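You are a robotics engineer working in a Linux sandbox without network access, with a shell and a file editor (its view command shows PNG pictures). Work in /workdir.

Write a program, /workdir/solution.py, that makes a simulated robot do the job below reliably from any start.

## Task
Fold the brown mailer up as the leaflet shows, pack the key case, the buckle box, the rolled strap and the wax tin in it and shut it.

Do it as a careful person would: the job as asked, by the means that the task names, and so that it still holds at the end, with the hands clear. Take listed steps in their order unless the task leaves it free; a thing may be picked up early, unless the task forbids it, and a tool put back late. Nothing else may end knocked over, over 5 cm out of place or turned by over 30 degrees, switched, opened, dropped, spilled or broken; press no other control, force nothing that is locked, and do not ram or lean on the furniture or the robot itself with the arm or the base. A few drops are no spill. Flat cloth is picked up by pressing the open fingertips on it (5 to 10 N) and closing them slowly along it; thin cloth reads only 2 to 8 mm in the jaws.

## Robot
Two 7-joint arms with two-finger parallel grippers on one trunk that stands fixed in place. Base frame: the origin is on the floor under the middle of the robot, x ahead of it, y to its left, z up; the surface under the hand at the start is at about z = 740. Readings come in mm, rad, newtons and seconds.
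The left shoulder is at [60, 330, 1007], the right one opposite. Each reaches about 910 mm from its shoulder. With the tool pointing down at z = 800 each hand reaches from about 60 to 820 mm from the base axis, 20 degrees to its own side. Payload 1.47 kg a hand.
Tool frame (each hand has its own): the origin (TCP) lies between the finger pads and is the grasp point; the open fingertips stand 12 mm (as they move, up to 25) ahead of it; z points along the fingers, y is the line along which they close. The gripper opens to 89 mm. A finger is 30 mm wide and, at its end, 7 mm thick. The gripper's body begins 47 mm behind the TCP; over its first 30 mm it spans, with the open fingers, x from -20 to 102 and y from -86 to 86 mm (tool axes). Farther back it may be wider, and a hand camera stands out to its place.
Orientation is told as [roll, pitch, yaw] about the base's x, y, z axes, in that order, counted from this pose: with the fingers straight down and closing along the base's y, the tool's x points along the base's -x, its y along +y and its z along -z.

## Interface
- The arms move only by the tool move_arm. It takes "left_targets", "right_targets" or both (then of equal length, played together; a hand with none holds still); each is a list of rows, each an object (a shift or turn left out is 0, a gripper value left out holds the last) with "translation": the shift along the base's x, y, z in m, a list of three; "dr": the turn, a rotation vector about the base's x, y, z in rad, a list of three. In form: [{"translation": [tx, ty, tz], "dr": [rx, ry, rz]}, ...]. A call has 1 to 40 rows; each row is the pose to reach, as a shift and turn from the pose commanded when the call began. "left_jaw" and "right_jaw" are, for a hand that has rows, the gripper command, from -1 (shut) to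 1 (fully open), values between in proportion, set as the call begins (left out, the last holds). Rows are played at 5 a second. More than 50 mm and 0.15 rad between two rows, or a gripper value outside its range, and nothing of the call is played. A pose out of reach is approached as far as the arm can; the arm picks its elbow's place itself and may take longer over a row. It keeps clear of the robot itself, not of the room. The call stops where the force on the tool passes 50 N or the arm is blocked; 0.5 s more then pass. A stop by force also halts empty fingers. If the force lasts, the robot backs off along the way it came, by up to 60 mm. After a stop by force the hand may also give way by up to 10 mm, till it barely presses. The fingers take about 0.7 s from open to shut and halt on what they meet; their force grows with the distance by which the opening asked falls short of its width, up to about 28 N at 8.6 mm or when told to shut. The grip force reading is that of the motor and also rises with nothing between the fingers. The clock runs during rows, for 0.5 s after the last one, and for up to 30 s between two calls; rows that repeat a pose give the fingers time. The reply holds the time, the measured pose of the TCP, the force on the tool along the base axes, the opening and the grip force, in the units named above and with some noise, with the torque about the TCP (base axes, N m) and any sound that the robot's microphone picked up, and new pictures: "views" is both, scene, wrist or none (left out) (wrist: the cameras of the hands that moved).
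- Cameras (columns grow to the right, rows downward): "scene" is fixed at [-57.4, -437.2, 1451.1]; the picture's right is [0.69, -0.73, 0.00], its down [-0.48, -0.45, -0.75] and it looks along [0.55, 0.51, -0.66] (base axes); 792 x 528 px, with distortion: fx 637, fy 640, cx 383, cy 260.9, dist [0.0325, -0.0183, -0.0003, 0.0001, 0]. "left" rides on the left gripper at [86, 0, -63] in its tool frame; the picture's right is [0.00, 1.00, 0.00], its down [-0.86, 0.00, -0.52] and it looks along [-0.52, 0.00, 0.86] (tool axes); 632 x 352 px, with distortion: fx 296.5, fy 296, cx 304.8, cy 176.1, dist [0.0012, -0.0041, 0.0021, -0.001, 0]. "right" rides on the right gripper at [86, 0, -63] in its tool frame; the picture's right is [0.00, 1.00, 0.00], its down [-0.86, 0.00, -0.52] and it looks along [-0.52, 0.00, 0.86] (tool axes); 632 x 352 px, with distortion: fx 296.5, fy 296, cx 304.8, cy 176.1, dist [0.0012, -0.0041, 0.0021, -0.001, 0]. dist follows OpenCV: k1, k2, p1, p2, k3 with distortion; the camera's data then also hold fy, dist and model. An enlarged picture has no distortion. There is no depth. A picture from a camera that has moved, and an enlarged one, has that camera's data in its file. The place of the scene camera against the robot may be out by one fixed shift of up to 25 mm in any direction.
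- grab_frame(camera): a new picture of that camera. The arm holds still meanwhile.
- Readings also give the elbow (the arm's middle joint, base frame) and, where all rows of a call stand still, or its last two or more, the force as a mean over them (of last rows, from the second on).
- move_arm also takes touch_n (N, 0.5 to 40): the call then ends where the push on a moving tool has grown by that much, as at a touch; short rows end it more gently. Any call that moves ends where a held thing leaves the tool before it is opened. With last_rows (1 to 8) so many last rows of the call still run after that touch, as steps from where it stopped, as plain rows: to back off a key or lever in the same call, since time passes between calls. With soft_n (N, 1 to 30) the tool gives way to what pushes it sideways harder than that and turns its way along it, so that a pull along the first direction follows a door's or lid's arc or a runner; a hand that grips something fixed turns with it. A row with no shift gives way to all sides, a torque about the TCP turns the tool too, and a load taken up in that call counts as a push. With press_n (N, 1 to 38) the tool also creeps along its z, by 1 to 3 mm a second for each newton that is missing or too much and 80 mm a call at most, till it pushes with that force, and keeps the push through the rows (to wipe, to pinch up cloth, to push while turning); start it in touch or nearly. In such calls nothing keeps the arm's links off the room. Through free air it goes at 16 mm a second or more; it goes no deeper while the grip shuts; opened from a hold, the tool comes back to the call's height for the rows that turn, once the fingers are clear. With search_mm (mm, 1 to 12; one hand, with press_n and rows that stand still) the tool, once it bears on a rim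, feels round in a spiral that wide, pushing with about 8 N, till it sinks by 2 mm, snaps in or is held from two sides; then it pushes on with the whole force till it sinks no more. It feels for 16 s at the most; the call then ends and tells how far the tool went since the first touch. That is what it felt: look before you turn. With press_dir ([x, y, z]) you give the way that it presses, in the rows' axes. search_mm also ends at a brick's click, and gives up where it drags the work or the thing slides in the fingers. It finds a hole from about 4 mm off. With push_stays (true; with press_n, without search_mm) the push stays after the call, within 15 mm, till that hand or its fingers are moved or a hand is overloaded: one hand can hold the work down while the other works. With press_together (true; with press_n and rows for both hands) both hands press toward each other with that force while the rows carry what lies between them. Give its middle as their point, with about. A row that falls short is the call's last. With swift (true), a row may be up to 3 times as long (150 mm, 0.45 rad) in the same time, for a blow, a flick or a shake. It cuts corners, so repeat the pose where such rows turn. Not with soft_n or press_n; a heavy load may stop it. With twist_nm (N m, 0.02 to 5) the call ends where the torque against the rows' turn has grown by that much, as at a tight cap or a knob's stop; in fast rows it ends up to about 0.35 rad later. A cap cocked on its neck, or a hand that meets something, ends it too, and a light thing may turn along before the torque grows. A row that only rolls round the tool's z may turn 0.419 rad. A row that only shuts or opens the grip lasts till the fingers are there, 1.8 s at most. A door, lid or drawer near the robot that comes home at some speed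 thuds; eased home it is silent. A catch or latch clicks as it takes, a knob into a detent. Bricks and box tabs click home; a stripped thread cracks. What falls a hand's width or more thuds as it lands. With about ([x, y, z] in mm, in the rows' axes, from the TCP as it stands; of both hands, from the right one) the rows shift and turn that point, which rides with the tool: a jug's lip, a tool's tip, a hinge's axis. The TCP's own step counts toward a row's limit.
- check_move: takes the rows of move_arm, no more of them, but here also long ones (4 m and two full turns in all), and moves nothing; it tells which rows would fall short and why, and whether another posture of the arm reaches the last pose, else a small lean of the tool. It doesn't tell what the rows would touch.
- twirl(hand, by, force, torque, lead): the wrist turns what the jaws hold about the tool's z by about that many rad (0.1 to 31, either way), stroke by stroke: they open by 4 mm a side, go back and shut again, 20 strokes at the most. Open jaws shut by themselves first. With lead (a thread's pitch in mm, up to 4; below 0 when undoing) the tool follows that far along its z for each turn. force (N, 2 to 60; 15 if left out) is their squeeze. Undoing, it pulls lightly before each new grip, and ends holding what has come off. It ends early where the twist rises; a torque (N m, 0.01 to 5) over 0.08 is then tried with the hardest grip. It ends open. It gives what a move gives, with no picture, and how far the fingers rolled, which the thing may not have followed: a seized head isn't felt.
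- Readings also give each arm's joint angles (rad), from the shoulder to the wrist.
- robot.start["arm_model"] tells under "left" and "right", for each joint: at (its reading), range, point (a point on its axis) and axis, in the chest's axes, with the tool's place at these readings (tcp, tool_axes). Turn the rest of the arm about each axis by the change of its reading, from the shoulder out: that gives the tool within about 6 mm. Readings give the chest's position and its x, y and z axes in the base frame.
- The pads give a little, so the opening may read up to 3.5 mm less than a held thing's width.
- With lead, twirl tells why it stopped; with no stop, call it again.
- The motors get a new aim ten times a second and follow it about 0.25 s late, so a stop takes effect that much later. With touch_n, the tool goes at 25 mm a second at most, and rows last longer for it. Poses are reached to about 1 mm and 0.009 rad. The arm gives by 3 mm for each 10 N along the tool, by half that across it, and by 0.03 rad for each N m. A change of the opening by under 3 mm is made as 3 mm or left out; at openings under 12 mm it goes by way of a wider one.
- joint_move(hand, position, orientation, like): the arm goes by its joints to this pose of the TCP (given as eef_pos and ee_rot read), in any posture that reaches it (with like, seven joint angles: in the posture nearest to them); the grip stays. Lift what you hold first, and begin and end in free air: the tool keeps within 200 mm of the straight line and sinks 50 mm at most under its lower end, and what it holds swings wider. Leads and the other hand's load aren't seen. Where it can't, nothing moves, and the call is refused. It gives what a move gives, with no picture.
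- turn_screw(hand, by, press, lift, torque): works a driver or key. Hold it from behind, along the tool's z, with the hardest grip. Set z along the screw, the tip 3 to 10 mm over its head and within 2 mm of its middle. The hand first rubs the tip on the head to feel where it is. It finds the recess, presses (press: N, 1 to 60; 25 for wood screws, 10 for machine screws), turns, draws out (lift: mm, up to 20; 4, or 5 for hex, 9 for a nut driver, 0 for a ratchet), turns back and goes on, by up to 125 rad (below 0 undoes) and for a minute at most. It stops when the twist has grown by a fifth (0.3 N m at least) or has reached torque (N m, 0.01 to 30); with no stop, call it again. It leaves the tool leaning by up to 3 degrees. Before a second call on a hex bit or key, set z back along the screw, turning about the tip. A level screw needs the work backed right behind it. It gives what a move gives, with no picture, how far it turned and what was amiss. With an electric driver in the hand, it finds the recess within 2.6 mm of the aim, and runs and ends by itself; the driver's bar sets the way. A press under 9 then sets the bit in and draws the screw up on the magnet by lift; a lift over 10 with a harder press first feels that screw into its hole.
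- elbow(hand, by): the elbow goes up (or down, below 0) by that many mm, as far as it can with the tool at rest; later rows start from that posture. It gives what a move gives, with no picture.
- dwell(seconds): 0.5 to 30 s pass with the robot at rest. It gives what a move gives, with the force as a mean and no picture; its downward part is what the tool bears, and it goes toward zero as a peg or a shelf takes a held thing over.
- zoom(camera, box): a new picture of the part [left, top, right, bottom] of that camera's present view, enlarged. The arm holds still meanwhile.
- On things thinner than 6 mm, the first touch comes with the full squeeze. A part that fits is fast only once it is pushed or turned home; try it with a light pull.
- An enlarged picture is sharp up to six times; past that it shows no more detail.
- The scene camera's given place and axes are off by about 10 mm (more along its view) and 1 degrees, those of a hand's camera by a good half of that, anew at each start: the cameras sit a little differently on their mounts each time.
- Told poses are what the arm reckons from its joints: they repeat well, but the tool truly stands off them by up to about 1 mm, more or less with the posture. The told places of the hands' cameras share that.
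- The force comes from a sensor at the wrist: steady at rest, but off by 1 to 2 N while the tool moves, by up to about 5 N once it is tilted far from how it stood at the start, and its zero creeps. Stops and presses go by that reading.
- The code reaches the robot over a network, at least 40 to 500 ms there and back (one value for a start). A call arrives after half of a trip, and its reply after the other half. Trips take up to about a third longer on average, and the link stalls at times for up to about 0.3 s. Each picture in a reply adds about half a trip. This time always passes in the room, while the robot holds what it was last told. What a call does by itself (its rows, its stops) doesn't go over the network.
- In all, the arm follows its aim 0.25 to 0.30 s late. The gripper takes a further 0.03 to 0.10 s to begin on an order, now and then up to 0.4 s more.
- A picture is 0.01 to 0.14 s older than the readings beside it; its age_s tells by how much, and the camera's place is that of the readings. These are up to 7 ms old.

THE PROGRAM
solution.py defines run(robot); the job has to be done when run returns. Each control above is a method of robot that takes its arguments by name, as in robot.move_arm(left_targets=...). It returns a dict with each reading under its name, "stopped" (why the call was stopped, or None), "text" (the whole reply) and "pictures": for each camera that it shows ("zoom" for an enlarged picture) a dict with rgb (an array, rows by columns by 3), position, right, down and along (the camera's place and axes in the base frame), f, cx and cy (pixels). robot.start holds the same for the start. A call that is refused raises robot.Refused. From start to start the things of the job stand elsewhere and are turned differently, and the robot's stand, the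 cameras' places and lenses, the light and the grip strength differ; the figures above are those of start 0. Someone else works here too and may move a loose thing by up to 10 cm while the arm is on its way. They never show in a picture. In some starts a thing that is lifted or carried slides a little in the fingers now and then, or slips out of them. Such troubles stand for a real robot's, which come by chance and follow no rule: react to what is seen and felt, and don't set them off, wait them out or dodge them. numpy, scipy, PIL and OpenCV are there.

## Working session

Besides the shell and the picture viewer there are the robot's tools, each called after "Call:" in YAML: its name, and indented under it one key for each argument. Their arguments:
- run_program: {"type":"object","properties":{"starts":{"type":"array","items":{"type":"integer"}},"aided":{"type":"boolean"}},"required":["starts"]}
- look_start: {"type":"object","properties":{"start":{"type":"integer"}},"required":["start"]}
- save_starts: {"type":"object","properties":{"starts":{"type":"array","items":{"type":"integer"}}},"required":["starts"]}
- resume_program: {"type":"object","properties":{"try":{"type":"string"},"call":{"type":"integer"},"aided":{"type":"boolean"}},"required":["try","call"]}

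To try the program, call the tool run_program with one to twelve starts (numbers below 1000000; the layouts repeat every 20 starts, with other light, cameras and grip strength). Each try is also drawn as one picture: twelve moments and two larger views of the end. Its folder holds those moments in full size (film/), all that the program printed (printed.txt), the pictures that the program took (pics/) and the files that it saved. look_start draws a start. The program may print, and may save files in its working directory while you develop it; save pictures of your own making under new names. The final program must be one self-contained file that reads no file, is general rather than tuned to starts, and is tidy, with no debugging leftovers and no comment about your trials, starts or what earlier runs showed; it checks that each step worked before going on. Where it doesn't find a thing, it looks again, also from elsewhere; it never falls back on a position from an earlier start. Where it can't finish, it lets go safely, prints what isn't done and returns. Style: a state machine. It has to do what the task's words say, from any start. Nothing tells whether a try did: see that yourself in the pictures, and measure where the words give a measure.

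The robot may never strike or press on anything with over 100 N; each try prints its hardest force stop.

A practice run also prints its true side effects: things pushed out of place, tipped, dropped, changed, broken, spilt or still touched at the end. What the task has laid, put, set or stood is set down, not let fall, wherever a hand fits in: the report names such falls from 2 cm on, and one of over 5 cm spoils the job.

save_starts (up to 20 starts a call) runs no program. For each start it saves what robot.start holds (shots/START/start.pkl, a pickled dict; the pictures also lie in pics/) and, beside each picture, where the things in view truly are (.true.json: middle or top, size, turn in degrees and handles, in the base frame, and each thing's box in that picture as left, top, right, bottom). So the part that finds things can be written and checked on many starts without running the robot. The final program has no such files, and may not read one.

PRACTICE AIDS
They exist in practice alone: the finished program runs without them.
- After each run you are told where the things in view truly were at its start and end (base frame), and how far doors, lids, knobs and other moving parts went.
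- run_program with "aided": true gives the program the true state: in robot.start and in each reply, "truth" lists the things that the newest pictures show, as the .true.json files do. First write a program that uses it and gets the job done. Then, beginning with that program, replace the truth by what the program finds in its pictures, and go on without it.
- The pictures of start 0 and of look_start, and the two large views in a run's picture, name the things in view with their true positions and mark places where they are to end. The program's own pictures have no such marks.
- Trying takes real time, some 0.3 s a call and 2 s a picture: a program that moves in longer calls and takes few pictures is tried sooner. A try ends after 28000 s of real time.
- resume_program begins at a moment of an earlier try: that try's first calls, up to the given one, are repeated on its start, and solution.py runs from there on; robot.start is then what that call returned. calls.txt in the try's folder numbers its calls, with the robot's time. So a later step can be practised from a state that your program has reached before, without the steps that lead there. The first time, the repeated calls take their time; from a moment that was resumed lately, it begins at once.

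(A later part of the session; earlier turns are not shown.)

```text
truly, at the start (base frame, mm): brown mailer middle [410.0, 285.0, 741.0], turned -60.0 degrees; key case middle [557.0, -175.0, 758.0], turned -166.0 degrees; brown mailer inside top [413.0, 287.0, 743.0], turned -60.0 degrees; buckle box middle [536.0, -86.0, 759.0], turned -166.0 degrees; rolled strap middle [442.0, -110.0, 759.0], turned -166.0 degrees; wax tin middle [459.0, -200.0, 758.0], turned -166.0 degrees; spares board middle [502.0, -136.0, 744.0], turned -166.0 degrees; brown mailer front wall middle [327.0, 237.0, 741.0], turned to 0.0 degrees (shut 90.0, open 0.0); brown mailer right outer wall middle [477.0, 168.0, 741.0], turned to 0.0 degrees (shut 90.0, open 0.0); brown mailer right front ear middle [393.0, 126.0, 741.0], turned to -0.0 degrees (shut 90.0, open 0.0); brown mailer right wall top middle [495.0, 138.0, 741.0], turned to 0.0 degrees (shut 90.0, open 0.0); brown mailer right inner wall middle [512.0, 108.0, 741.0], turned to 0.0 degrees (shut 90.0, open 0.0); brown mailer back wall middle [493.0, 333.0, 741.0], turned to -0.0 degrees (shut 90.0, open 0.0); brown mailer right back ear middle [556.0, 221.0, 741.0], turned to 0.0 degrees (shut 90.0, open 0.0); brown mailer left outer wall middle [342.0, 402.0, 741.0], turned to 0.0 degrees (shut 90.0, open 0.0); brown mailer left front ear middle [264.0, 349.0, 741.0], turned to -0.0 degrees (shut 90.0, open 0.0)
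truly, at the end (base frame, mm): brown mailer right wall top middle [532.0, 54.0, 805.0], turned to 89.3 degrees (shut 90.0, open 0.0); brown mailer left wall top middle [454.0, 238.0, 805.0], turned to 86.9 degrees (shut 90.0, open 0.0); brown mailer right lid wing middle [529.0, 61.0, 779.0], turned to 89.0 degrees (shut 90.0, open 0.0); brown mailer left lid wing middle [457.0, 231.0, 779.0], turned to 89.0 degrees (shut 90.0, open 0.0); brown mailer right outer wall middle [534.0, 51.0, 773.0], turned to 89.6 degrees (shut 90.0, open 0.0); brown mailer left outer wall middle [452.0, 241.0, 773.0], turned to 89.6 degrees (shut 90.0, open 0.0); brown mailer right inner wall middle [531.0, 57.0, 774.0], turned to 90.0 degrees (shut 90.0, open 0.0); brown mailer left inner wall middle [455.0, 235.0, 774.0], turned to 92.4 degrees (shut 90.0, open 0.0); brown mailer lid middle [493.0, 146.0, 802.0], turned to 90.9 degrees (shut 90.0, open 0.0); spares board middle [502.0, -135.0, 744.0], turned -166.0 degrees; brown mailer front wall middle [434.0, 121.0, 773.0], turned to 89.1 degrees (shut 90.0, open 0.0); brown mailer tuck flap middle [436.0, 122.0, 772.0], turned to 88.7 degrees (shut 90.0, open 0.0); brown mailer back wall middle [551.0, 171.0, 773.0], turned to 91.2 degrees (shut 90.0, open 0.0)
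truly, parts that move: brown mailer front wall turns from 90 (shut) to 0 (open) degrees: 0 at the start, 0 to 149.8 on the way, 89.1 at the end; brown mailer right outer wall turns from 90 (shut) to 0 (open) degrees: 0 at the start, 0 to 90.4 on the way, 89.6 at the end; brown mailer right front ear turns from 90 (shut) to 0 (open) degrees: -0 at the start, -34 to 139.8 on the way, 89.6 at the end; brown mailer right wall top turns from 90 (shut) to 0 (open) degrees: 0 at the start, -0.7 to 98.9 on the way, 89.3 at the end; brown mailer right inner wall turns from 90 (shut) to 0 (open) degrees: 0 at the start, 0 to 109.1 on the way, 90 at the end; brown mailer back wall turns from 90 (shut) to 0 (open) degrees: -0 at the start, -0 to 93.3 on the way, 91.2 at the end; brown mailer right back ear turns from 90 (shut) to 0 (open) degrees: 0 at the start, 0 to 137.5 on the way, 89.6 at the end; brown mailer left outer wall turns from 90 (shut) to 0 (open) degrees: 0 at the start, -0.2 to 91.8 on the way, 89.6 at the end
end check the box call 532 t 1067 shorts []

start 75: the program ran to its end; ended at 1097 s after 530 calls; force stops 0; side effects: none; picture: runs/062_start75/film.png
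truly, at the start (base frame, mm): brown mailer middle [317.0, 176.0, 741.0], turned -93.0 degrees; key case middle [453.0, -264.0, 758.0], turned -162.0 degrees; brown mailer inside top [321.0, 176.0, 743.0], turned -93.0 degrees; buckle box middle [427.0, -176.0, 759.0], turned -162.0 degrees; rolled strap middle [334.0, -205.0, 759.0], turned -162.0 degrees; wax tin middle [356.0, -295.0, 758.0], turned -162.0 degrees; brown mailer right lid wing middle [501.0, 49.0, 741.0], turned to 0.0 degrees (shut 90.0, open 0.0); brown mailer right back ear middle [404.0, 42.0, 741.0], turned to 0.0 degrees (shut 90.0, open 0.0); brown mailer back wall middle [413.0, 170.0, 741.0], turned to -0.0 degrees (shut 90.0, open 0.0); brown mailer lid middle [506.0, 165.0, 741.0], turned to -0.0 degrees (shut 90.0, open 0.0); spares board middle [396.0, -227.0, 744.0], turned -162.0 degrees; brown mailer right outer wall middle [309.0, 41.0, 741.0], turned to 0.0 degrees (shut 90.0, open 0.0); brown mailer tuck flap middle [596.0, 159.0, 741.0], turned to -0.0 degrees (shut 90.0, open 0.0); brown mailer right wall top middle [307.0, 7.0, 741.0], turned to 0.0 degrees (shut 90.0, open 0.0); brown mailer left lid wing middle [514.0, 280.0, 741.0], turned to 0.0 degrees (shut 90.0, open 0.0); brown mailer right inner wall middle [305.0, -28.0, 741.0], turned to 0.0 degrees (shut 90.0, open 0.0)
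truly, at the end (base frame, mm): brown mailer left wall top middle [453.0, 237.0, 805.0], turned to 89.9 degrees (shut 90.0, open 0.0); brown mailer right wall top middle [533.0, 54.0, 805.0], turned to 88.7 degrees (shut 90.0, open 0.0); brown mailer left lid wing middle [456.0, 230.0, 779.0], turned to 89.0 degrees (shut 90.0, open 0.0); brown mailer right lid wing middle [530.0, 61.0, 779.0], turned to 89.0 degrees (shut 90.0, open 0.0); brown mailer left outer wall middle [452.0, 241.0, 773.0], turned to 89.6 degrees (shut 90.0, open 0.0); brown mailer right outer wall middle [535.0, 51.0, 773.0], turned to 89.6 degrees (shut 90.0, open 0.0); brown mailer left inner wall middle [455.0, 234.0, 773.0], turned to 89.5 degrees (shut 90.0, open 0.0); brown mailer right inner wall middle [532.0, 57.0, 774.0], turned to 90.7 degrees (shut 90.0, open 0.0); brown mailer lid middle [493.0, 146.0, 802.0], turned to 90.6 degrees (shut 90.0, open 0.0); brown mailer tuck flap middle [437.0, 121.0, 772.0], turned to 89.0 degrees (shut 90.0, open 0.0); brown mailer front wall middle [434.0, 120.0, 773.0], turned to 89.1 degrees (shut 90.0, open 0.0); brown mailer back wall middle [551.0, 171.0, 773.0], turned to 91.2 degrees (shut 90.0, open 0.0); spares board middle [396.0, -227.0, 744.0], turned -162.0 degrees; mailer leaflet middle [866.0, 198.0, 873.0], turned -78.0 degrees
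truly, parts that move: brown mailer right lid wing turns from 90 (shut) to 0 (open) degrees: 0 at the start, 0 to 101.2 on the way, 89 at the end; brown mailer right back ear turns from 90 (shut) to 0 (open) degrees: 0 at the start, -0.8 to 138.1 on the way, 89.6 at the end; brown mailer back wall turns from 90 (shut) to 0 (open) degrees: -0 at the start, -0 to 100 on the way, 91.2 at the end; brown mailer lid turns from 90 (shut) to 0 (open) degrees: -0 at the start, -17.6 to 90.6 on the way, 90.6 at the end; brown mailer right outer wall turns from 90 (shut) to 0 (open) degrees: 0 at the start, 0 to 90.4 on the way, 89.6 at the end; brown mailer tuck flap turns from 90 (shut) to 0 (open) degrees: -0 at the start, -1.3 to 111.9 on the way, 89 at the end; brown mailer right wall top turns from 90 (shut) to 0 (open) degrees: 0 at the start, -0.6 to 98.9 on the way, 88.7 at the end; brown mailer left lid wing turns from 90 (shut) to 0 (open) degrees: 0 at the start, -0.4 to 99.5 on the way, 89 at the end
end check the box call 530 t 1097 shorts []

start 76: the program ran to its end; ended at 1100 s after 529 calls; force stops 0; side effects: none; picture: runs/062_start76/film.png
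truly, at the start (base frame, mm): brown mailer middle [445.0, 118.0, 741.0], turned -111.0 degrees; key case middle [446.0, -235.0, 758.0], turned -84.0 degrees; brown mailer inside top [449.0, 117.0, 743.0], turned -111.0 degrees; buckle box middle [354.0, -242.0, 759.0], turned -84.0 degrees; rolled strap middle [364.0, -339.0, 759.0], turned -84.0 degrees; wax tin middle [456.0, -336.0, 758.0], turned -84.0 degrees; spares board middle [398.0, -283.0, 744.0], turned -84.0 degrees; brown mailer right back ear middle [488.0, -36.0, 741.0], turned to 0.0 degrees (shut 90.0, open 0.0); brown mailer right outer wall middle [397.0, -8.0, 741.0], turned to 0.0 degrees (shut 90.0, open 0.0); brown mailer right wall top middle [385.0, -41.0, 741.0], turned to 0.0 degrees (shut 90.0, open 0.0); brown mailer back wall middle [534.0, 84.0, 741.0], turned to -0.0 degrees (shut 90.0, open 0.0); brown mailer right inner wall middle [373.0, -73.0, 741.0], turned to 0.0 degrees (shut 90.0, open 0.0); brown mailer right lid wing middle [583.0, -57.0, 741.0], turned to 0.0 degrees (shut 90.0, open 0.0); brown mailer right front ear middle [311.0, 31.0, 741.0], turned to -0.0 degrees (shut 90.0, open 0.0); brown mailer lid middle [622.0, 51.0, 741.0], turned to 0.0 degrees (shut 90.0, open 0.0); brown mailer front wall middle [356.0, 151.0, 741.0], turned to 0.0 degrees (shut 90.0, open 0.0)
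truly, at the end (base frame, mm): brown mailer right wall top middle [529.0, 52.0, 805.0], turned to 85.8 degrees (shut 90.0, open 0.0); brown mailer left wall top middle [453.0, 237.0, 805.0], turned to 89.2 degrees (shut 90.0, open 0.0); brown mailer right lid wing middle [526.0, 59.0, 779.0], turned to 89.0 degrees (shut 90.0, open 0.0); brown mailer left lid wing middle [456.0, 230.0, 779.0], turned to 89.0 degrees (shut 90.0, open 0.0); brown mailer right outer wall middle [530.0, 48.0, 773.0], turned to 89.6 degrees (shut 90.0, open 0.0); brown mailer right inner wall middle [528.0, 55.0, 774.0], turned to 93.6 degrees (shut 90.0, open 0.0); brown mailer left outer wall middle [452.0, 240.0, 773.0], turned to 89.6 degrees (shut 90.0, open 0.0); brown mailer left inner wall middle [454.0, 233.0, 774.0], turned to 90.2 degrees (shut 90.0, open 0.0); brown mailer lid middle [491.0, 144.0, 802.0], turned to 90.9 degrees (shut 90.0, open 0.0); brown mailer front wall middle [431.0, 120.0, 773.0], turned to 89.2 degrees (shut 90.0, open 0.0); brown mailer tuck flap middle [434.0, 121.0, 772.0], turned to 88.7 degrees (shut 90.0, open 0.0); brown mailer back wall middle [550.0, 168.0, 773.0], turned to 91.2 degrees (shut 90.0, open 0.0); spares board middle [398.0, -283.0, 744.0], turned -84.0 degrees
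truly, parts that move: brown mailer right back ear turns from 90 (shut) to 0 (open) degrees: 0 at the start, -1.7 to 137.1 on the way, 89.6 at the end; brown mailer right outer wall turns from 90 (shut) to 0 (open) degrees: 0 at the start, 0 to 90.4 on the way, 89.6 at the end; brown mailer right wall top turns from 90 (shut) to 0 (open) degrees: 0 at the start, -0.7 to 99.7 on the way, 85.8 at the end; brown mailer back wall turns from 90 (shut) to 0 (open) degrees: -0 at the start, -0 to 102.1 on the way, 91.2 at the end; brown mailer right inner wall turns from 90 (shut) to 0 (open) degrees: 0 at the start, 0 to 108 on the way, 93.6 at the end; brown mailer right lid wing turns from 90 (shut) to 0 (open) degrees: 0 at the start, 0 to 100.1 on the way, 89 at the end; brown mailer right front ear turns from 90 (shut) to 0 (open) degrees: -0 at the start, -33.7 to 140 on the way, 89.6 at the end; brown mailer lid turns from 90 (shut) to 0 (open) degrees: 0 at the start, -18.5 to 90.9 on the way, 90.9 at the end
end check the box call 529 t 1100 shorts []

start 77: the program ran to its end; ended at 1241 s after 576 calls; force stops 0; side effects: none; picture: runs/062_start77/film.png
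truly, at the start (base frame, mm): brown mailer middle [435.0, 246.0, 741.0], turned -127.0 degrees; key case middle [377.0, -91.0, 758.0], turned -10.0 degrees; brown mailer inside top [438.0, 243.0, 743.0], turned -127.0 degrees; buckle box middle [358.0, -181.0, 759.0], turned -10.0 degrees; rolled strap middle [454.0, -199.0, 759.0], turned -10.0 degrees; wax tin middle [476.0, -109.0, 758.0], turned -10.0 degrees; brown mailer back wall middle [511.0, 189.0, 741.0], turned to -0.0 degrees (shut 90.0, open 0.0); brown mailer front wall middle [358.0, 303.0, 741.0], turned to 0.0 degrees (shut 90.0, open 0.0); brown mailer left outer wall middle [515.0, 354.0, 741.0], turned to 0.0 degrees (shut 90.0, open 0.0); brown mailer left back ear middle [587.0, 293.0, 741.0], turned to 0.0 degrees (shut 90.0, open 0.0); brown mailer left front ear middle [436.0, 405.0, 741.0], turned to -0.0 degrees (shut 90.0, open 0.0); brown mailer left wall top middle [536.0, 382.0, 741.0], turned to 0.0 degrees (shut 90.0, open 0.0); brown mailer right outer wall middle [354.0, 137.0, 741.0], turned to 0.0 degrees (shut 90.0, open 0.0); brown mailer left inner wall middle [556.0, 410.0, 741.0], turned to 0.0 degrees (shut 90.0, open 0.0); brown mailer right back ear middle [434.0, 86.0, 741.0], turned to 0.0 degrees (shut 90.0, open 0.0); brown mailer right front ear middle [282.0, 199.0, 741.0], turned to -0.0 degrees (shut 90.0, open 0.0)
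truly, at the end (base frame, mm): brown mailer right wall top middle [531.0, 52.0, 804.0], turned to 91.1 degrees (shut 90.0, open 0.0); brown mailer left wall top middle [452.0, 236.0, 805.0], turned to 89.3 degrees (shut 90.0, open 0.0); brown mailer right lid wing middle [528.0, 59.0, 779.0], turned to 89.0 degrees (shut 90.0, open 0.0); brown mailer left lid wing middle [455.0, 229.0, 779.0], turned to 89.0 degrees (shut 90.0, open 0.0); brown mailer right outer wall middle [533.0, 49.0, 773.0], turned to 89.6 degrees (shut 90.0, open 0.0); brown mailer left outer wall middle [451.0, 239.0, 773.0], turned to 89.6 degrees (shut 90.0, open 0.0); brown mailer right inner wall middle [530.0, 56.0, 773.0], turned to 88.2 degrees (shut 90.0, open 0.0); brown mailer left inner wall middle [453.0, 233.0, 774.0], turned to 90.0 degrees (shut 90.0, open 0.0); brown mailer lid middle [492.0, 144.0, 802.0], turned to 90.9 degrees (shut 90.0, open 0.0); brown mailer front wall middle [432.0, 119.0, 773.0], turned to 89.2 degrees (shut 90.0, open 0.0); brown mailer tuck flap middle [435.0, 120.0, 772.0], turned to 88.7 degrees (shut 90.0, open 0.0); brown mailer back wall middle [550.0, 169.0, 773.0], turned to 91.2 degrees (shut 90.0, open 0.0); spares board middle [410.0, -150.0, 744.0], turned -10.0 degrees; mailer leaflet middle [843.0, 176.0, 873.0], turned -112.0 degrees
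truly, parts that move: brown mailer back wall turns from 90 (shut) to 0 (open) degrees: -0 at the start, -0 to 97.5 on the way, 91.2 at the end; brown mailer front wall turns from 90 (shut) to 0 (open) degrees: 0 at the start, 0 to 148.5 on the way, 89.2 at the end; brown mailer left outer wall turns from 90 (shut) to 0 (open) degrees: 0 at the start, -0.2 to 91.9 on the way, 89.6 at the end; brown mailer left back ear turns from 90 (shut) to 0 (open) degrees: 0 at the start, 0 to 138.4 on the way, 89.6 at the end; brown mailer left front ear turns from 90 (shut) to 0 (open) degrees: -0 at the start, -28.7 to 139.1 on the way, 89.6 at the end; brown mailer left wall top turns from 90 (shut) to 0 (open) degrees: 0 at the start, 0 to 97.5 on the way, 89.3 at the end; brown mailer right outer wall turns from 90 (shut) to 0 (open) degrees: 0 at the start, 0 to 90.4 on the way, 89.6 at the end; brown mailer left inner wall turns from 90 (shut) to 0 (open) degrees: 0 at the start, 0 to 109.5 on the way, 90 at the end
[241] lift the right side: the finger slipped off the edge
end check the box call 576 t 1240 shorts []
```

```bash
cd /workdir; awk '/== lift the left/,0' runs/062_start69/trace.txt | grep -v "^== rec" | cut -c1-150 | head -150
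```

```text
== lift the left side at call 186 t400
   look [471.2 209.4  18.1] misfit 0.006 0.5s err [0.2 0.4 0.1] 
   look [470.7 209.5  18.1] misfit 0.005 0.7s err [-0.3  0.5  0.1] {'LFE': (86, 81)}
201 t422 L[-0 -0 -0]w0 R[0 -1 18]w0 (471,209,-0) 18/0 
202 t423 L[-0 0 -0]w0 R[1 -0 24]w0 (471,209,-0) 18/0 
204 t427 L[-0 1 4]w0 R[1 -0 24]w0 (471,209,-0) 18/0 
205 t429 L[-4 -1 -0]w0 R[1 -0 23]w0 (471,209,-0) 18/0 
206 t431 L[-5 0 -0]w0 R[1 -0 23]w0 (471,209,-0) 18/0 
207 t433 L[-5 0 -1]w0 R[2 0 23]w0 (471,209,-0) 18/0 LO=4
208 t435 L[-5 0 -1]w0 R[2 0 23]w0 (471,209,-0) 18/0 LO=8
209 t437 L[-0 0 -0]w0 R[2 0 23]w0 (471,209,-0) 18/0 LO=0
!!  Trouble('the finger slipped off the edge')
210 t439 L[0 0 -0]w0 R[0 0 1]w0 (471,209,-0) 18/0 
   measure [471.4 209.3  17.6] misfit 0.006 2.3s err [ 0.4  0.3 -0.4] {'LFE': (86, 81)}
== lift the left side at call 219 t451
   look [471.7 209.3  17.6] misfit 0.006 0.3s err [ 0.7  0.3 -0.4] {'LFE': (87, 81)}
   look [471.2 209.4  17.7] misfit 0.004 0.6s err [ 0.2  0.4 -0.3] {'LFE': (87, 81)}
233 t472 L[0 0 0]w0 R[1 -1 18]w0 (471,209,-0) 18/0 
234 t473 L[-0 0 0]w0 R[1 -1 23]w0 (471,209,-0) 18/0 
236 t477 L[-1 1 6]w0 R[2 -0 23]w0 (471,209,-0) 18/0 
237 t479 L[-4 0 0]w0 R[1 -1 23]w0 (471,209,-0) 18/0 
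238 t481 L[-5 0 -0]w0 R[2 -0 23]w0 (471,209,-0) 18/0 
239 t482 L[-5 -0 -1]w0 R[2 -0 23]w0 (471,209,-0) 18/0 LO=4
240 t484 L[-5 -0 -1]w0 R[2 -0 23]w0 (471,209,-0) 18/0 LO=7
241 t486 L[-5 1 -1]w0 R[3 0 23]w0 (471,209,-0) 17/0 LO=13 LT=2
242 t489 L[-5 1 -1]w0 R[3 0 23]w0 (471,209,-0) 17/0 LO=21 LT=4
243 t491 L[-5 1 -1]w0 R[3 0 23]w0 (471,209,-0) 17/0 LO=32
244 t493 L[-0 -0 -0]w0 R[3 0 23]w0 (471,209,-0) 17/0 LO=11 LT=0 LI=1
!!  Trouble('the finger slipped off the edge')
245 t495 L[0 0 0]w0 R[0 -0 1]w0 (471,209,-0) 17/0 
   measure [471.7 209.4  17.2] misfit 0.006 3.9s err [0.7 0.4 0.2] {'LFE': (88, 81)}
== lift the right side at call 254 t507
   look [471.7 209.3  17.2] misfit 0.006 0.5s err [0.7 0.3 0.2] {'LFE': (89, 81)}
   look [471.9 208.8  17.2] misfit 0.005 0.7s err [ 0.9 -0.2  0.2] {'LFE': (89, 81)}
268 t529 L[-0 3 28]w0 R[0 0 0]w0 (471,209,-0) 17/0 
269 t530 L[3 -0 32]w0 R[0 0 -0]w0 (471,209,-0) 17/0 
270 t532 L[3 -0 32]w0 R[-6 -2 13]w0 (471,209,-0) 17/0 
271 t534 L[3 -0 31]w0 R[-9 -4 22]w0 (471,209,-0) 17/0 
272 t536 L[3 -0 32]w0 R[0 0 -0]w0 (471,209,-0) 17/0 
!!  Trouble('the finger slipped off the edge')
278 t546 L[-1 -0 1]w0 R[0 -0 -0]w0 (471,209,-0) 17/0 
   measure [471.5 209.1  17.2] misfit 0.006 3.5s err [0.5 0.1 0.2] {'LFE': (90, 81)}
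== lift the right side at call 287 t558
   look [471.6 209.1  17.2] misfit 0.006 0.5s err [0.6 0.1 0.2] {'LFE': (90, 81)}
   look [471.8 208.8  17.2] misfit 0.006 0.7s err [ 0.8 -0.2  0.2] {'LFE': (90, 81)}
301 t581 L[1 1 27]w0 R[0 -0 -0]w0 (471,209,-0) 17/0 
302 t582 L[3 1 31]w0 R[0 0 0]w0 (471,209,-0) 17/0 
303 t583 L[4 1 31]w0 R[-6 -3 13]w0 (471,209,-0) 17/0 
304 t585 L[4 1 30]w0 R[-10 -4 22]w0 (471,209,-0) 17/0 
305 t588 L[3 1 31]w0 R[0 0 -0]w0 (471,209,-0) 17/0 
!!  Trouble('the finger slipped off the edge')
311 t598 L[-0 0 1]w0 R[0 0 0]w0 (471,209,-0) 17/0 
   measure [471.3 209.1  17.2] misfit 0.005 3.6s err [0.3 0.1 0.2] {'LFE': (91, 81)}
== lift the right side at call 320 t611
   look [471.3 209.   17.2] misfit 0.007 0.4s err [0.3 0.  0.2] {'LFE': (92, 81)}
   look [471.6 208.6  17.2] misfit 0.005 0.7s err [ 0.6 -0.4  0.2] {'LFE': (92, 81)}
334 t633 L[0 0 27]w0 R[0 0 -0]w0 (471,209,-0) 17/0 
335 t634 L[3 1 32]w0 R[-0 1 -0]w0 (471,209,-0) 17/0 
336 t636 L[3 1 32]w0 R[-6 -2 13]w0 (471,209,-0) 17/0 
337 t638 L[4 1 32]w0 R[-10 -4 22]w0 (471,209,-0) 17/0 
338 t641 L[3 2 33]w0 R[0 0 -0]w0 (471,209,-0) 17/0 
!!  Trouble('the finger slipped off the edge')
344 t650 L[-1 1 4]w0 R[0 0 -0]w0 (471,209,-0) 17/0 
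345 t652 L[0 0 0]w0 R[0 0 -0]w0 (471,209,-0) 17/0 
   measure [471.4 208.9  17.2] misfit 0.007 3.6s err [ 0.4 -0.1  0.2] {'LFE': (93, 81)}
== lift the right side at call 353 t663
   look [471.4 209.   17.2] misfit 0.006 0.5s err [0.4 0.  0.2] {'LFE': (93, 81), 'RFE': (85, 80)}
   look [471.6 208.4  17.1] misfit 0.006 0.5s err [ 0.6 -0.6  0.1] {'LFE': (94, 81), 'RFE': (85, 80)}
367 t684 L[1 0 25]w0 R[-0 -0 -0]w0 (471,209,-0) 17/0 
368 t685 L[2 0 32]w0 R[-0 0 0]w0 (471,209,-0) 17/0 
369 t687 L[3 -0 32]w0 R[-5 -2 13]w0 (471,209,-0) 17/0 
370 t689 L[3 -0 32]w0 R[-9 -4 20]w0 (471,209,-0) 17/0 
371 t692 L[2 0 33]w0 R[-0 0 0]w0 (471,209,-0) 17/0 
!!  Trouble('the finger slipped off the edge')
377 t701 L[-0 0 1]w0 R[0 0 -0]w0 (471,209,-0) 17/0 
```

```bash
cd /workdir && cat dev/t33.py; sed -n 1,80p dev/dbg.py | tail -32
```

```text
exec(open('/workdir/dev/view.py').read().split("if __"+"name__")[0])
for run in sorted(glob.glob('/workdir/runs/%s*'%sys.argv[1])):
    log=pickle.load(open(run+'/log.pkl','rb')); line=''; last=None
    for e in log:
        if not e['tag'].startswith('lift') or e['what']!='move_arm': continue
        side=0 if 'left' in e['tag'] else 1; n=('left','right')[side]
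        F,H=state(e); T=H[side][0]; tip=T(vec(0,0,tip_reach(0)))
        if abs(tip[0]+75.5)>9.5 or tip[2]>75:
            if line: print(run[-7:],last,line); line=''
            continue
        q=folded(n+' inner',e['ang']).inverse()(tip); f=np.array(e.get(n+'_mean force',e[n+'_force']))@F.R; last=n
        line+=f" | {e['ang'][n+' outer']:.0f}: z{q[2]:.1f} y{abs(q[1]):.0f} f{f[0]:.1f},{f[1]:.1f},{f[2]:.1f}"
    def note(s,r,what):
        old=dict(s.things)
        for t in r.get('truth',[]):
            if t['name']=='brown mailer': s.box=t
            elif 'now' in t: s.ang[tname(t['name'])]=t['now']
            else: s.things[t['name']]=t
        for k,t in s.things.items():
            if k in old and 'centre' in t and np.abs(np.subtract(t['centre'],old[k]['centre'])).max()>3 and not(s.job and s.job.held==k): trace('   MOVED',k,old[k]['centre'],'->',t['centre'],t.get('yaw'),t.get('tilt'))
        if 'left_eef_pos' not in r: return
        s.t=r['t']; j=s.job
        e={k:v for k,v in r.items() if k not in('pictures','truth','arm_model')}; e.update(ang=dict(s.ang),box=s.box,things=dict(s.things),n=s.n,tag=s.tag,what=what,belief=(j.mailer.place,j.mailer.angles) if j and j.mailer else None)
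        s.log.append(e)
        if s.n%25==0: s.dump()
        M=j.arms.frame.R if j else np.eye(3)
        f=lambda h:' '.join('%.0f'%v for v in np.array(r.get(h+'_mean force',r[h+'_force']))@M)
        prev=s.log[-2]['ang'] if len(s.log)>1 else {}
        ch=' '.join(f"{abbr(k)}={v:.0f}" for k,v in s.ang.items() if abs(v-prev.get(k,0))>1.5)
        bx=f"({s.box['centre'][0]:.0f},{s.box['centre'][1]:.0f},{s.box['centre'][2]-741.5:.0f}) {s.box['yaw']+90:.0f}/{s.box['tilt']}" if s.box else ''
        ex=[l for l in r['text'].split('\n') if any(k in l for k in('out of reach','sound','heard','click','thud'))]
        if any('out of reach' in e for e in ex): s.shorts.append((s.n,s.tag))
        line=(ch,bx,[np.round(np.array(r[h+'_force'])/3).tolist()+[round(r[h+'_gripper_width']/2)] for h in('left','right')]); same=line[1:]==s.line[1:] and not ch; s.line=line
        if not same or ex or r.get('stopped'):
            trace(f"{s.n} t{r['t']:.0f} L[{f('left')}]w{r['left_gripper_width']:.0f} R[{f('right')}]w{r['right_gripper_width']:.0f} {bx} {ch}",*(['STOP',r['stopped'][:90]] if r.get('stopped') else []),*[e.replace('out of reach, approached as far as the arm can','SHORT')[:170] for e in ex])
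    def place(s): return vec(s.box['centre'][0],s.box['centre'][1],(s.box['yaw']+270)%360-180)
    def __getattr__(s,name):
        f=getattr(s.r,name)
        def g(**k):
            s.n+=1
            r=f(**k)
            if name!='check_move': s.note(r,name)
            return r
        return g
```

```bash
cd /workdir && python3 dev/t33.py 062 | sed 's/ y20[0-9]//g' | cut -c1-330; cat dev/view.py | head -60
```

```text
start60 left  | 0: z11.4 f-0.2,-0.0,-0.2 | 0: z11.4 f-0.2,0.1,-0.2 | 0: z11.5 f-0.3,-0.0,-0.3 | 0: z11.5 f-0.3,0.1,-0.2 | 0: z1.3 f-0.2,0.2,-0.4 | 0: z-1.3 f-0.9,0.7,3.9 | 0: z-0.8 f-4.5,-0.5,0.3 | 0: z-0.7 f-6.1,-0.9,-0.3 | 3: z-0.9 f-6.2,1.6,-0.7 | 7: z-1.3 f-5.1,1.1,-1.0 | 13: z-1.6 f-6.0,1.1,-1.5 | 21: z-1.6 f-5.3,-0.6,-2.0 
start60 right  | 0: z11.8 f0.4,-0.5,0.5 | 0: z12.2 f-0.2,-0.6,0.5 | 0: z12.3 f-0.2,-0.6,0.3 | 0: z12.3 f-0.1,-0.5,0.2 | 0: z2.6 f-0.2,-0.7,0.3 | 0: z0.4 f-2.6,-1.4,4.8 | 0: z0.7 f-4.7,-0.7,0.1 | 0: z0.7 f-7.5,-1.2,0.3 | 4: z0.5 f-7.0,-0.9,-0.5 | 8: z0.2 f-6.9,-0.5,-1.0 | 13: z-0.1 f-7.7,-1.0,-0.7 | 22: z-0.3 f-6.7,-1.0,-1.4 | 33
start61 left  | 0: z-0.8 f-3.1,-0.8,-0.5 | 1: z-0.8 f-4.9,0.7,-0.4 | 0: z-0.5 f-5.9,0.3,-0.4 | 4: z-0.9 f-5.1,0.1,-0.7 | 8: z-1.3 f-5.0,0.1,-1.0 | 13: z0.4 f-5.3,-0.2,-1.7 | 2: z38.5 y197 f-0.6,0.4,-0.2
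start61 left  | 2: z-4.1 f-4.1,-1.5,0.1 | 2: z-4.0 f-6.0,0.3,-0.1 | 6: z-4.2 f-5.8,0.4,-0.6 | 10: z-4.5 f-5.6,0.0,-1.1 | 16: z-4.9 f-5.0,0.3,-1.2 | 2: z37.6 y197 f-0.2,0.1,-0.2
start61 left  | 2: z7.5 f-0.2,0.2,-0.1 | 2: z7.5 f-0.4,0.1,0.0 | 2: z7.7 f-0.2,0.3,-0.1 | 2: z7.7 f-0.3,0.2,-0.1 | 2: z-2.1 f0.0,0.3,-0.1 | 2: z-5.3 f-0.3,0.5,2.5 | 2: z-4.7 f-4.4,-1.2,-0.3 | 3: z-4.5 f-6.0,0.6,-0.3 | 6: z-4.8 f-5.9,0.2,-0.8 | 11: z-4.9 f-5.4,-1.7,-0.9 | 16: z-4.9 f-5.7,0.5,-0.5 | 23: z-4.3 f-4.1,-0.2,-1.9 | 4: 
start61 left  | 4: z4.3 f0.1,0.1,-0.4 | 4: z4.3 f-0.0,0.2,-0.4 | 4: z4.4 f0.1,0.2,-0.5 | 4: z4.5 f0.1,0.2,-0.4 | 4: z-5.5 f0.1,0.1,-0.3 | 4: z-8.7 f0.4,0.5,1.4 | 4: z-8.4 f-3.9,-0.2,-0.1 | 5: z-8.2 f-5.3,0.5,-0.3 | 8: z-8.2 f-5.3,-0.1,-0.7 | 12: z-7.8 f-5.1,-0.5,-1.0 | 18: z-7.6 f-5.3,0.6,-0.5 | 25: z-6.9 f-5.4,-0.3,-2.2 | 36: z
start61 right  | 0: z11.7 f-0.5,0.2,0.0 | 0: z11.9 f-0.6,0.2,-0.1 | 0: z12.2 f-0.5,-0.1,0.1 | 0: z12.2 f-0.6,0.1,0.0 | 0: z2.0 f-0.6,0.2,-0.1 | 0: z-1.2 f-1.0,-0.0,1.1 | 0: z-1.0 f-5.5,0.5,-0.2 | 0: z-0.8 f-8.5,-0.2,-0.1 | 4: z-1.1 f-8.7,-0.1,-0.8 | 8: z-1.2 f-7.3,0.4,-1.0 | 13: z-1.9 f-8.4,-0.3,-0.7 | 21: z-2.2 f-6.5,-0.2,-1.6 
start64 left  | 0: z-0.7 f-3.4,0.1,-0.2 | 0: z-0.7 f-6.0,0.7,-0.2 | 4: z-1.0 f-6.1,-0.1,-0.7 | 8: z-1.2 f-4.8,0.5,-0.6 | 13: z-1.3 f-6.3,1.2,-1.2 | 21: z-1.3 f-5.8,1.1,-1.4 | 32: z-0.8 f-4.5,1.2,-0.8 | 41: z-0.3 f-5.2,0.4,-1.0
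start64 right  | 0: z11.8 f-0.1,0.1,-0.1
start64 right  | 0: z-0.5 f0.5,0.1,2.2 | 0: z-0.6 f-5.9,-0.6,0.2 | 0: z-0.5 f-7.4,-0.1,-0.2 | 4: z-0.8 f-7.1,0.1,-0.5 | 7: z-0.9 f-7.0,0.1,-1.2 | 13: z-1.2 f-8.2,-0.8,-0.6 | 21: z-1.3 f-7.1,-0.5,-0.7 | 32: z-1.2 f-6.9,-0.5,-0.8 | 41: z-1.0 f-6.1,-0.5,-0.8
start67 left  | 0: z11.7 f0.1,-0.1,0.3 | 0: z11.8 f0.0,0.0,0.3 | 0: z11.9 f0.1,-0.0,0.2 | 0: z11.9 f0.0,0.0,0.2 | 0: z1.8 f0.2,-0.0,0.1 | 0: z-0.6 f-1.1,0.7,5.5 | 0: z-0.3 f-3.3,-0.6,-0.1 | 1: z-0.3 f-5.9,0.7,-0.1 | 4: z-0.4 f-5.0,1.6,-0.5 | 8: z-0.5 f-5.3,1.1,-0.7 | 13: z-1.0 f-5.3,-0.1,-1.3 | 21: z-0.6 f-4.5,-0.1,-1.4 | 32: z-
start67 right  | 0: z12.5 f0.6,-0.2,0.0 | 0: z12.1 f0.4,-0.3,0.0 | 0: z12.1 f0.6,-0.4,-0.1 | 0: z12.1 f0.5,-0.4,-0.2 | 0: z2.5 f0.4,-0.1,-0.1 | 0: z-0.5 f0.3,-0.3,2.9 | 0: z-0.8 f-4.2,0.1,-0.0 | 0: z-0.3 f-7.5,0.5,-0.1 | 4: z-0.3 f-7.0,-0.3,-0.6 | 8: z-0.8 f-7.0,-0.2,-1.3 | 13: z-0.6 f-7.1,-0.6,-1.6 | 21: z-0.6 f-6.9,-1.2,-1.1 |
start68 left  | 0: z-0.3 f-3.0,-0.0,-0.1 | 1: z-0.1 f-5.7,0.2,-0.0 | 3: z-0.1 f-5.8,-0.8,-0.5 | 8: z-0.5 f-5.7,-0.2,-1.2 | 13: z-0.4 f-4.6,0.3,-1.7 | 0: z29.5 f0.1,0.1,0.0
start68 left  | 0: z-1.9 f-3.3,-0.0,0.0 | 1: z-1.5 f-6.0,0.3,-0.1 | 5: z-2.1 f-5.5,-0.6,-0.7 | 9: z-2.3 f-5.6,-1.1,-1.3 | 14: z-2.6 f-5.6,0.5,-1.3 | 23: z-2.7 f-5.4,0.3,-2.1 | 33: z-2.2 f-6.5,1.0,-1.4 | 42: z-2.0 f-4.6,0.7,-1.3
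start68 right  | 0: z12.2 f-0.2,-0.4,-0.2 | 0: z12.5 f-0.4,-0.2,-0.3
start68 right  | 0: z-0.8 f-6.1,-0.6,0.6 | 0: z-0.7 f-7.4,-0.7,0.1 | 3: z-0.5 f-6.9,-0.2,-0.8 | 8: z-1.1 f-6.7,0.0,-1.2 | 12: z-1.1 f-7.7,-0.4,-1.4 | 20: z-0.5 f-6.5,-0.7,-1.6 | 3: z54.1 y192 f0.0,-0.3,0.1
start68 right  | 3: z6.5 f0.4,-0.2,0.1 | 3: z6.2 f0.0,-0.2,-0.1 | 3: z6.6 f0.1,-0.3,0.0 | 3: z6.6 f0.1,-0.3,-0.1 | 3: z-4.1 f0.2,-0.5,-0.2 | 3: z-7.4 f0.1,-0.4,-0.1 | 3: z-6.3 f-5.4,-0.7,0.0 | 4: z-6.4 f-7.3,-0.9,0.1 | 7: z-6.5 f-6.9,-0.4,-0.7 | 12: z-6.9 f-6.5,-0.1,-1.1 | 17: z-6.8 f-7.2,0.5,-1.7 | 25: z-6.6 f-6.2,0.0,-0.7 | 35
start69 left  | 0: z11.2 f-0.2,0.1,-0.1 | 0: z11.3 f-0.2,0.1,-0.4 | 0: z11.5 f-0.3,-0.0,-0.3 | 0: z11.5 f-0.1,0.3,-0.2 | 0: z1.9 f0.2,0.0,-0.3 | 0: z-0.7 f-0.4,0.6,4.3 | 0: z-0.4 f-3.9,-1.4,-0.4 | 0: z-0.3 f-5.2,0.5,-0.4 | 4: z-0.6 f-4.9,0.4,-0.8 | 8: z-0.6 f-5.0,0.2,-1.2 | 0: z26.0 f-0.0,0.3,-0.2
start69 left  | 0: z10.9 f0.0,0.1,0.3 | 0: z11.0 f0.1,0.2,0.2 | 0: z11.1 f0.0,0.0,0.1 | 0: z11.2 f-0.0,0.2,0.1 | 0: z0.7 f0.2,0.3,0.3 | 0: z-0.9 f-1.3,0.9,5.6 | 0: z-0.4 f-4.0,0.5,0.3 | 0: z-0.3 f-5.3,0.2,-0.2 | 4: z-0.6 f-5.2,-0.1,-0.6 | 7: z-0.9 f-5.3,-0.5,-0.9 | 13: z-0.9 f-5.5,0.8,-1.1 | 21: z-0.6 f-4.7,0.9,-1.1 | 32: z0.3 f
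start69 right  | 0: z11.7 f0.3,0.1,0.1 | 0: z11.5 f0.5,0.2,-0.2 | 0: z11.7 f0.2,0.0,0.0 | 0: z11.6 f0.1,0.3,-0.1 | 0: z8.2 f-5.6,-2.4,13.2 | 0: z8.2 f-9.0,-4.1,21.9 | 0: z9.8 f0.0,0.2,-0.1 | 0: z11.8 f0.2,0.3,0.0
start69 right  | 0: z11.5 f0.4,-0.0,0.2 | 0: z10.7 f0.2,-0.1,-0.2 | 0: z10.9 f0.1,-0.0,-0.2 | 0: z10.9 f0.2,0.0,0.0 | 0: z8.5 f-5.6,-2.6,13.4 | 0: z8.5 f-9.5,-4.3,21.9 | 0: z9.7 f0.2,0.2,-0.1 | 0: z11.7 f0.0,0.2,0.0
start69 right  | 0: z11.0 f0.2,0.7,-0.4 | 0: z11.1 f-0.1,0.6,-0.2 | 0: z11.2 f0.0,0.4,-0.3 | 0: z11.2 f-0.1,0.6,-0.2 | 0: z8.4 f-5.9,-2.4,13.2 | 0: z8.4 f-9.8,-4.1,21.8 | 0: z9.7 f0.1,0.2,-0.3 | 0: z11.8 f0.1,0.2,-0.3
start69 right  | 0: z11.7 f-0.2,0.1,0.1 | 0: z12.0 f0.1,0.1,0.0 | 0: z12.1 f-0.1,-0.2,-0.2 | 0: z12.2 f-0.2,0.1,0.0 | 0: z8.5 f-5.4,-2.2,12.8 | 0: z8.5 f-8.6,-3.6,19.9 | 0: z10.4 f-0.0,0.2,0.1 | 0: z12.8 f-0.2,0.4,-0.4
start72 left  | 0: z11.3 f0.2,0.0,0.0 | 0: z11.4 f0.2,0.0,0.1 | 0: z11.5 f0.2,0.2,-0.2 | 0: z11.5 f0.3,0.2,0.0 | 0: z2.0 f0.5,0.2,-0.2 | 0: z-0.9 f-0.4,0.4,2.9 | 0: z-0.3 f-2.8,0.6,-0.3 | 1: z-0.3 f-5.0,0.7,-0.5 | 4: z-0.8 f-5.2,0.2,-0.9 | 8: z-0.7 f-4.2,0.5,-1.1 | 0: z21.4 f0.3,0.2,-0.2
start72 left  | 0: z10.2 f0.4,-0.0,-0.3 | 0: z10.3 f0.4,0.1,-0.3 | 0: z10.4 f0.4,-0.0,-0.3 | 0: z10.5 f0.5,0.2,-0.2 | 0: z0.7 f0.4,0.1,-0.1 | 0: z-1.2 f-0.9,0.4,4.7 | 0: z-1.1 f-3.2,0.3,-0.2 | 0: z-1.1 f-6.3,1.0,1.5 | 0: z-1.1 f-6.2,1.0,1.4 | 0: z-1.1 f-4.3,-0.5,0.4 | 0: z-1.1 f-4.8,2.0,1.0 | 4: z-1.2 f-4.4,1.3,-0.9 | 7: z-1.5 f
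start73 left  | 0: z11.3 f0.1,0.4,0.3 | 0: z11.3 f-0.2,0.4,0.0 | 0: z11.5 f-0.1,0.1,0.1 | 0: z11.5 f-0.1,0.3,0.2 | 0: z1.3 f0.1,0.4,0.1 | 0: z-0.8 f-3.0,1.1,6.1 | 0: z-0.4 f-3.8,0.6,0.0 | 0: z-0.7 f-5.4,0.8,-0.3 | 4: z-0.7 f-5.7,0.5,-0.6 | 8: z-0.6 f-5.2,0.2,-0.8 | 13: z-0.9 f-5.2,0.9,-0.9 | 1: z40.1 y197 f-0.1,0.4,0.1
start73 left  | 1: z9.6 f-0.2,-0.0,0.2 | 1: z10.0 f-0.4,-0.1,0.0 | 1: z10.1 f-0.2,0.1,0.0 | 1: z10.1 f-0.1,0.3,0.0 | 1: z-0.3 f-0.1,0.1,0.0 | 1: z-2.1 f-1.6,0.8,5.4 | 0: z-1.5 f-3.6,0.3,-0.2 | 1: z-1.5 f-5.2,0.3,-0.3 | 1: z-1.6 f-5.6,0.6,-0.1 | 4: z-1.7 f-5.2,0.4,-0.7 | 9: z-1.9 f-5.0,0.0,-1.0 | 14: z-2.0 f-5.6,0.3,-1.4 | 22: z-
start73 right  | 0: z-0.2 f-4.2,-1.0,0.4 | 0: z-0.2 f-7.1,-1.2,-0.2 | 3: z-0.1 f-7.3,-1.2,-0.1 | 8: z-0.1 f-6.9,-0.5,-0.7 | 12: z-0.7 f-6.3,-0.9,-1.0 | 21: z-0.7 f-6.9,-0.8,-1.2 | 32: z-0.9 f-7.3,-1.1,-0.3 | 41: z-0.4 f-5.8,-1.0,-1.0
start74 left  | 0: z11.4 f-0.8,0.1,0.3 | 0: z11.4 f-0.6,-0.0,0.3 | 0: z11.6 f-0.7,0.1,0.3 | 0: z11.6 f-0.8,0.2,0.2 | 0: z1.9 f-0.6,-0.2,0.0 | 0: z-0.9 f-0.4,0.7,2.0 | 0: z-0.5 f-4.5,0.6,0.4 | 0: z-0.4 f-5.7,-0.2,0.1 | 1: z-0.2 f-6.0,-0.1,-0.0 | 4: z-0.3 f-4.9,0.1,-0.6 | 8: z-0.8 f-6.0,-0.7,-1.0 | 13: z-0.8 f-6.1,-0.2,-1.2 | 21: 
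start74 right  | 0: z11.9 f0.3,0.3,0.5 | 0: z11.9 f0.2,0.4,0.5 | 0: z12.4 f0.0,0.1,0.5 | 0: z12.4 f0.1,0.2,0.5 | 0: z1.0 f0.2,0.2,0.3 | 0: z-0.6 f-2.2,-0.9,4.6 | 0: z-0.7 f-6.4,-0.4,2.1 | 0: z-0.5 f-5.6,0.9,0.1 | 0: z-0.6 f-7.5,0.4,1.0 | 3: z-0.4 f-7.9,0.7,-0.2 | 7: z-0.7 f-6.3,0.2,-0.9 | 12: z-0.8 f-7.3,-0.4,-0.2 | 21: z-0.9 f-
start75 left  | 0: z11.5 f0.2,-0.1,0.0 | 0: z11.9 f0.2,-0.3,-0.1 | 0: z12.1 f0.2,-0.2,0.2 | 0: z12.1 f0.1,-0.3,0.1 | 0: z1.7 f0.3,-0.2,-0.1 | 0: z-0.9 f-0.5,0.4,4.3 | 0: z-0.7 f-4.4,-0.4,0.1 | 0: z-0.8 f-4.9,-1.1,-0.4 | 0: z-0.6 f-5.9,-0.9,0.4 | 4: z-1.0 f-4.7,1.0,-0.6 | 8: z-1.0 f-4.6,0.3,-1.2 | 14: z-1.4 f-4.7,-0.2,-1.5 | 22: 
start75 right  | 0: z11.9 f-0.5,0.1,0.3 | 0: z11.6 f-0.3,0.4,0.3 | 0: z11.8 f-0.3,0.3,0.2 | 0: z11.8 f-0.2,0.3,0.1 | 0: z1.7 f-0.0,0.1,0.1 | 0: z-0.3 f-1.5,-0.5,4.0 | 0: z-0.4 f-7.6,-0.5,1.0 | 3: z-0.4 f-6.4,-0.1,-0.0 | 7: z-0.8 f-6.9,-0.1,-0.5 | 12: z-1.2 f-8.0,-0.7,-0.3 | 21: z-1.4 f-6.7,-0.9,-0.8 | 32: z-1.6 f-7.1,-1.1,-0.3 |
start76 left  | 0: z11.2 f0.1,-0.3,0.2
start76 left  | 0: z-0.9 f-0.9,0.6,5.1 | 0: z-0.4 f-2.9,-0.2,-0.2 | 1: z-0.3 f-5.7,0.1,-0.4 | 4: z-0.7 f-5.0,-0.6,-0.6 | 8: z-0.8 f-5.2,-0.7,-1.0 | 13: z-0.9 f-5.5,0.5,-1.2 | 21: z-1.0 f-5.4,0.6,-1.4 | 32: z-0.8 f-4.3,-0.0,-1.8 | 41: z0.9 f-4.0,0.4,-0.9
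start76 right  | 0: z12.5 f-0.4,-0.2,0.3 | 0: z12.6 f-0.6,-0.2,0.1 | 0: z12.8 f-0.4,-0.5,0.2 | 0: z12.8 f-0.6,-0.3,0.0 | 0: z2.3 f-0.4,-0.2,0.1 | 0: z-0.1 f-2.5,-0.7,3.7 | 0: z-0.1 f-4.4,-0.3,-0.3 | 1: z0.2 f-8.2,-0.4,0.1 | 4: z-0.1 f-8.4,-0.3,-0.1 | 8: z-0.3 f-7.1,-0.1,-0.9 | 13: z-0.3 f-7.5,-0.4,-1.1 | 22: z-0.5 f-7.3,-0.2,-0.
start77 left  | 0: z11.5 f0.0,0.0,0.2 | 0: z11.6 f0.0,0.0,0.1 | 0: z11.7 f-0.1,0.0,0.1 | 0: z11.7 f-0.0,-0.1,0.2 | 0: z1.5 f-0.1,0.1,0.2 | 0: z-1.2 f-0.9,0.3,3.5 | 0: z-1.2 f-5.0,2.0,0.9 | 0: z-1.2 f-5.7,0.8,-0.3 | 4: z-1.3 f-5.5,0.3,-0.4 | 8: z-1.6 f-5.7,0.3,-0.6 | 13: z-2.1 f-5.8,0.7,-1.1 | 21: z-2.1 f-5.2,1.1,-1.0 | 32: z-0.7
start77 right  | 0: z12.1 f-0.0,-0.4,0.6 | 0: z12.4 f-0.2,-0.3,0.6 | 0: z12.3 f-0.1,-0.3,0.7 | 0: z12.3 f-0.3,-0.3,0.7 | 0: z2.4 f0.0,-0.3,0.7 | 0: z-0.6 f-1.1,-0.8,2.8 | 0: z0.5 f-4.9,-0.7,1.4 | 0: z0.5 f-6.2,-0.1,0.7 | 0: z0.5 f-7.4,-0.4,0.7 | 4: z0.5 f-7.3,-0.3,-0.1 | 8: z0.3 f-7.0,0.2,-0.4 | 13: z0.3 f-7.7,-0.4,0.1 | 20: z1.
start77 right  | 4: z5.2 f-0.3,-0.3,0.5 | 4: z5.3 f-0.3,-0.2,0.5 | 4: z5.5 f-0.3,-0.3,0.5 | 4: z5.5 f-0.3,-0.3,0.5 | 4: z-4.3 f-0.1,-0.4,0.7 | 4: z-7.4 f-0.6,-0.5,2.2 | 4: z-7.1 f-4.5,0.1,0.9 | 4: z-7.1 f-8.0,-0.5,0.9 | 4: z-7.1 f-6.7,-0.2,0.8 | 7: z-7.1 f-6.2,0.4,-0.1 | 11: z-7.4 f-7.8,-0.0,-0.5 | 16: z-7.2 f-5.8,0.6,-1.1 | 25:
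import sys,glob,pickle
from PIL import Image
exec(open('/workdir/src/a_geom.py').read()); exec(open('/workdir/dev/dbg.py').read())
def boxmesh(lo,hi,T=Pose()):
    c=np.array([[x,y,z] for x in(lo[0],hi[0]) for y in(lo[1],hi[1]) for z in(lo[2],hi[2])],float)
    return [T(c[list(f)]) for f in((0,1,3,2),(4,6,7,5),(0,4,5,1),(2,3,7,6),(0,2,6,4),(1,5,7,3))]
def bar(a,b,hx,hy):
    z=unit(b-a); y=unit(np.cross(z,X)) if abs(z[0])<.9 else Y; x=np.cross(y,z)
    return (vec(-hx,-hy,0),vec(hx,hy,np.linalg.norm(b-a)),Pose(a,np.column_stack([x,y,z])))
def handboxes(w):
    t=tip_reach(w); B={}
    ky=np.interp(w,[0,30,60,89],[46,62,74,80]); kz=np.interp(w,[0,30,60,89],[-52,-57,-65,-78])
    for s in(1,-1):
        f=lambda a,b:(min(s*a,s*b),max(s*a,s*b))
        y=f(w/2,w/2+7); B['plate%d'%s]=(vec(-15.5,y[0],t-42),vec(15.5,y[1],t),Pose())
        y=f(w/2+7,w/2+13); B['rib%d'%s]=(vec(-8.5,y[0],t-46),vec(8.5,y[1],t-8),Pose())
        B['link%d'%s]=bar(vec(0,s*(w/2+9),t-46),vec(0,s*ky,kz),9,8)
        B['knuck%d'%s]=bar(vec(0,s*ky,kz+5),vec(0,s*35,-88),9,8)
        B['inlink%d'%s]=bar(vec(0,s*(w/2+9),t-46),vec(0,s*20,-72),17,7)
    B['palm']=(vec(-22,-30,-80),vec(22,30,-50),Pose())
    B['body']=(vec(-37,-48,-150),vec(37,48,-80),Pose())
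    B['blackbox']=(vec(-60,-25,-140),vec(-30,25,-80),Pose())
    B['camera']=bar(vec(86,0,-63),vec(99,0,-85),21,21)
    B['bracket']=bar(vec(90,0,-85),vec(35,0,-125),10,10)
    B['wrist']=(vec(-42,-42,-300),vec(42,42,-150),Pose())
    return B
def panelpts(name,ang,d=4):
    o=np.array(PANELS[name][3],float); lo=o.min(0); hi=o.max(0)
    G=np.stack(np.meshgrid(np.arange(lo[0],hi[0],d),np.arange(lo[1],hi[1],d)),-1).reshape(-1,2)
    G=G[[cv2.pointPolygonTest(o.astype(np.float32),tuple(map(float,g)),False)>=0 for g in G]]
    E=np.concatenate([np.linspace(a,b,int(np.linalg.norm(b-a)/2)+2) for a,b in zip(o,np.roll(o,-1,0))])
    P=np.concatenate([G,E]); return np.c_[P,np.full(len(P),1.5)]
_pp={}
def sdf(P,b):
    q=b[2].inverse()(P); d=np.abs(q-(b[0]+b[1])/2)-(b[1]-b[0])/2
    return np.linalg.norm(np.maximum(d,0),axis=1)+np.minimum(d.max(1),0)
def near(T,w,ang,lim=8):
    out=[]; B=handboxes(w); Ti=T.inverse()
    for n in PANELS:
        if n not in _pp: _pp[n]=panelpts(n,ang)
        P=(Ti@folded(n,ang))(_pp[n]); ds={k:sdf(P,b).min()-1.5 for k,b in B.items()}
        for k,d in ds.items():
            if d<lim: out.append((round(d,1),k,n))
    for k,b in B.items():
        z=min(f[:,2].min() for f in boxmesh(b[0],b[1],T@b[2]))
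        if z<lim: out.append((round(z,1),k,'table'))
    return sorted(out)
def handgap(T1,w1,T2,w2):
    best=(1e9,)
    for k,b in handboxes(w1).items():
        g=np.stack(np.meshgrid(*[np.linspace(b[0][i],b[1][i],5) for i in range(3)]),-1).reshape(-1,3); P=(T2.inverse()@T1@b[2])(g)
        for k2,b2 in handboxes(w2).items(): best=min(best,(round(sdf(P,b2).min(),1),k,k2))
    return best
def render(ang,hands,views=('front','side','top'),S=420,s=1.0,at=(0,0,80),floor=Pose(),items=()):
    F=[]
    for n,(p,_,_,o) in PANELS.items():
        T=floor@folded(n,ang); o=np.array(o,float); col=(200,160,110) if 'ear' not in n else (225,140,80)
        if 'inner' in n or 'top' in n: col=(215,195,110)
        for z in(0,3): F.append((T(np.c_[o,np.full(len(o),z)]),col))
        for a,b in zip(o,np.roll(o,-1,0)): F.append((T([[*a,0],[*b,0],[*b,3],[*a,3]]),(120,90,50)))
```

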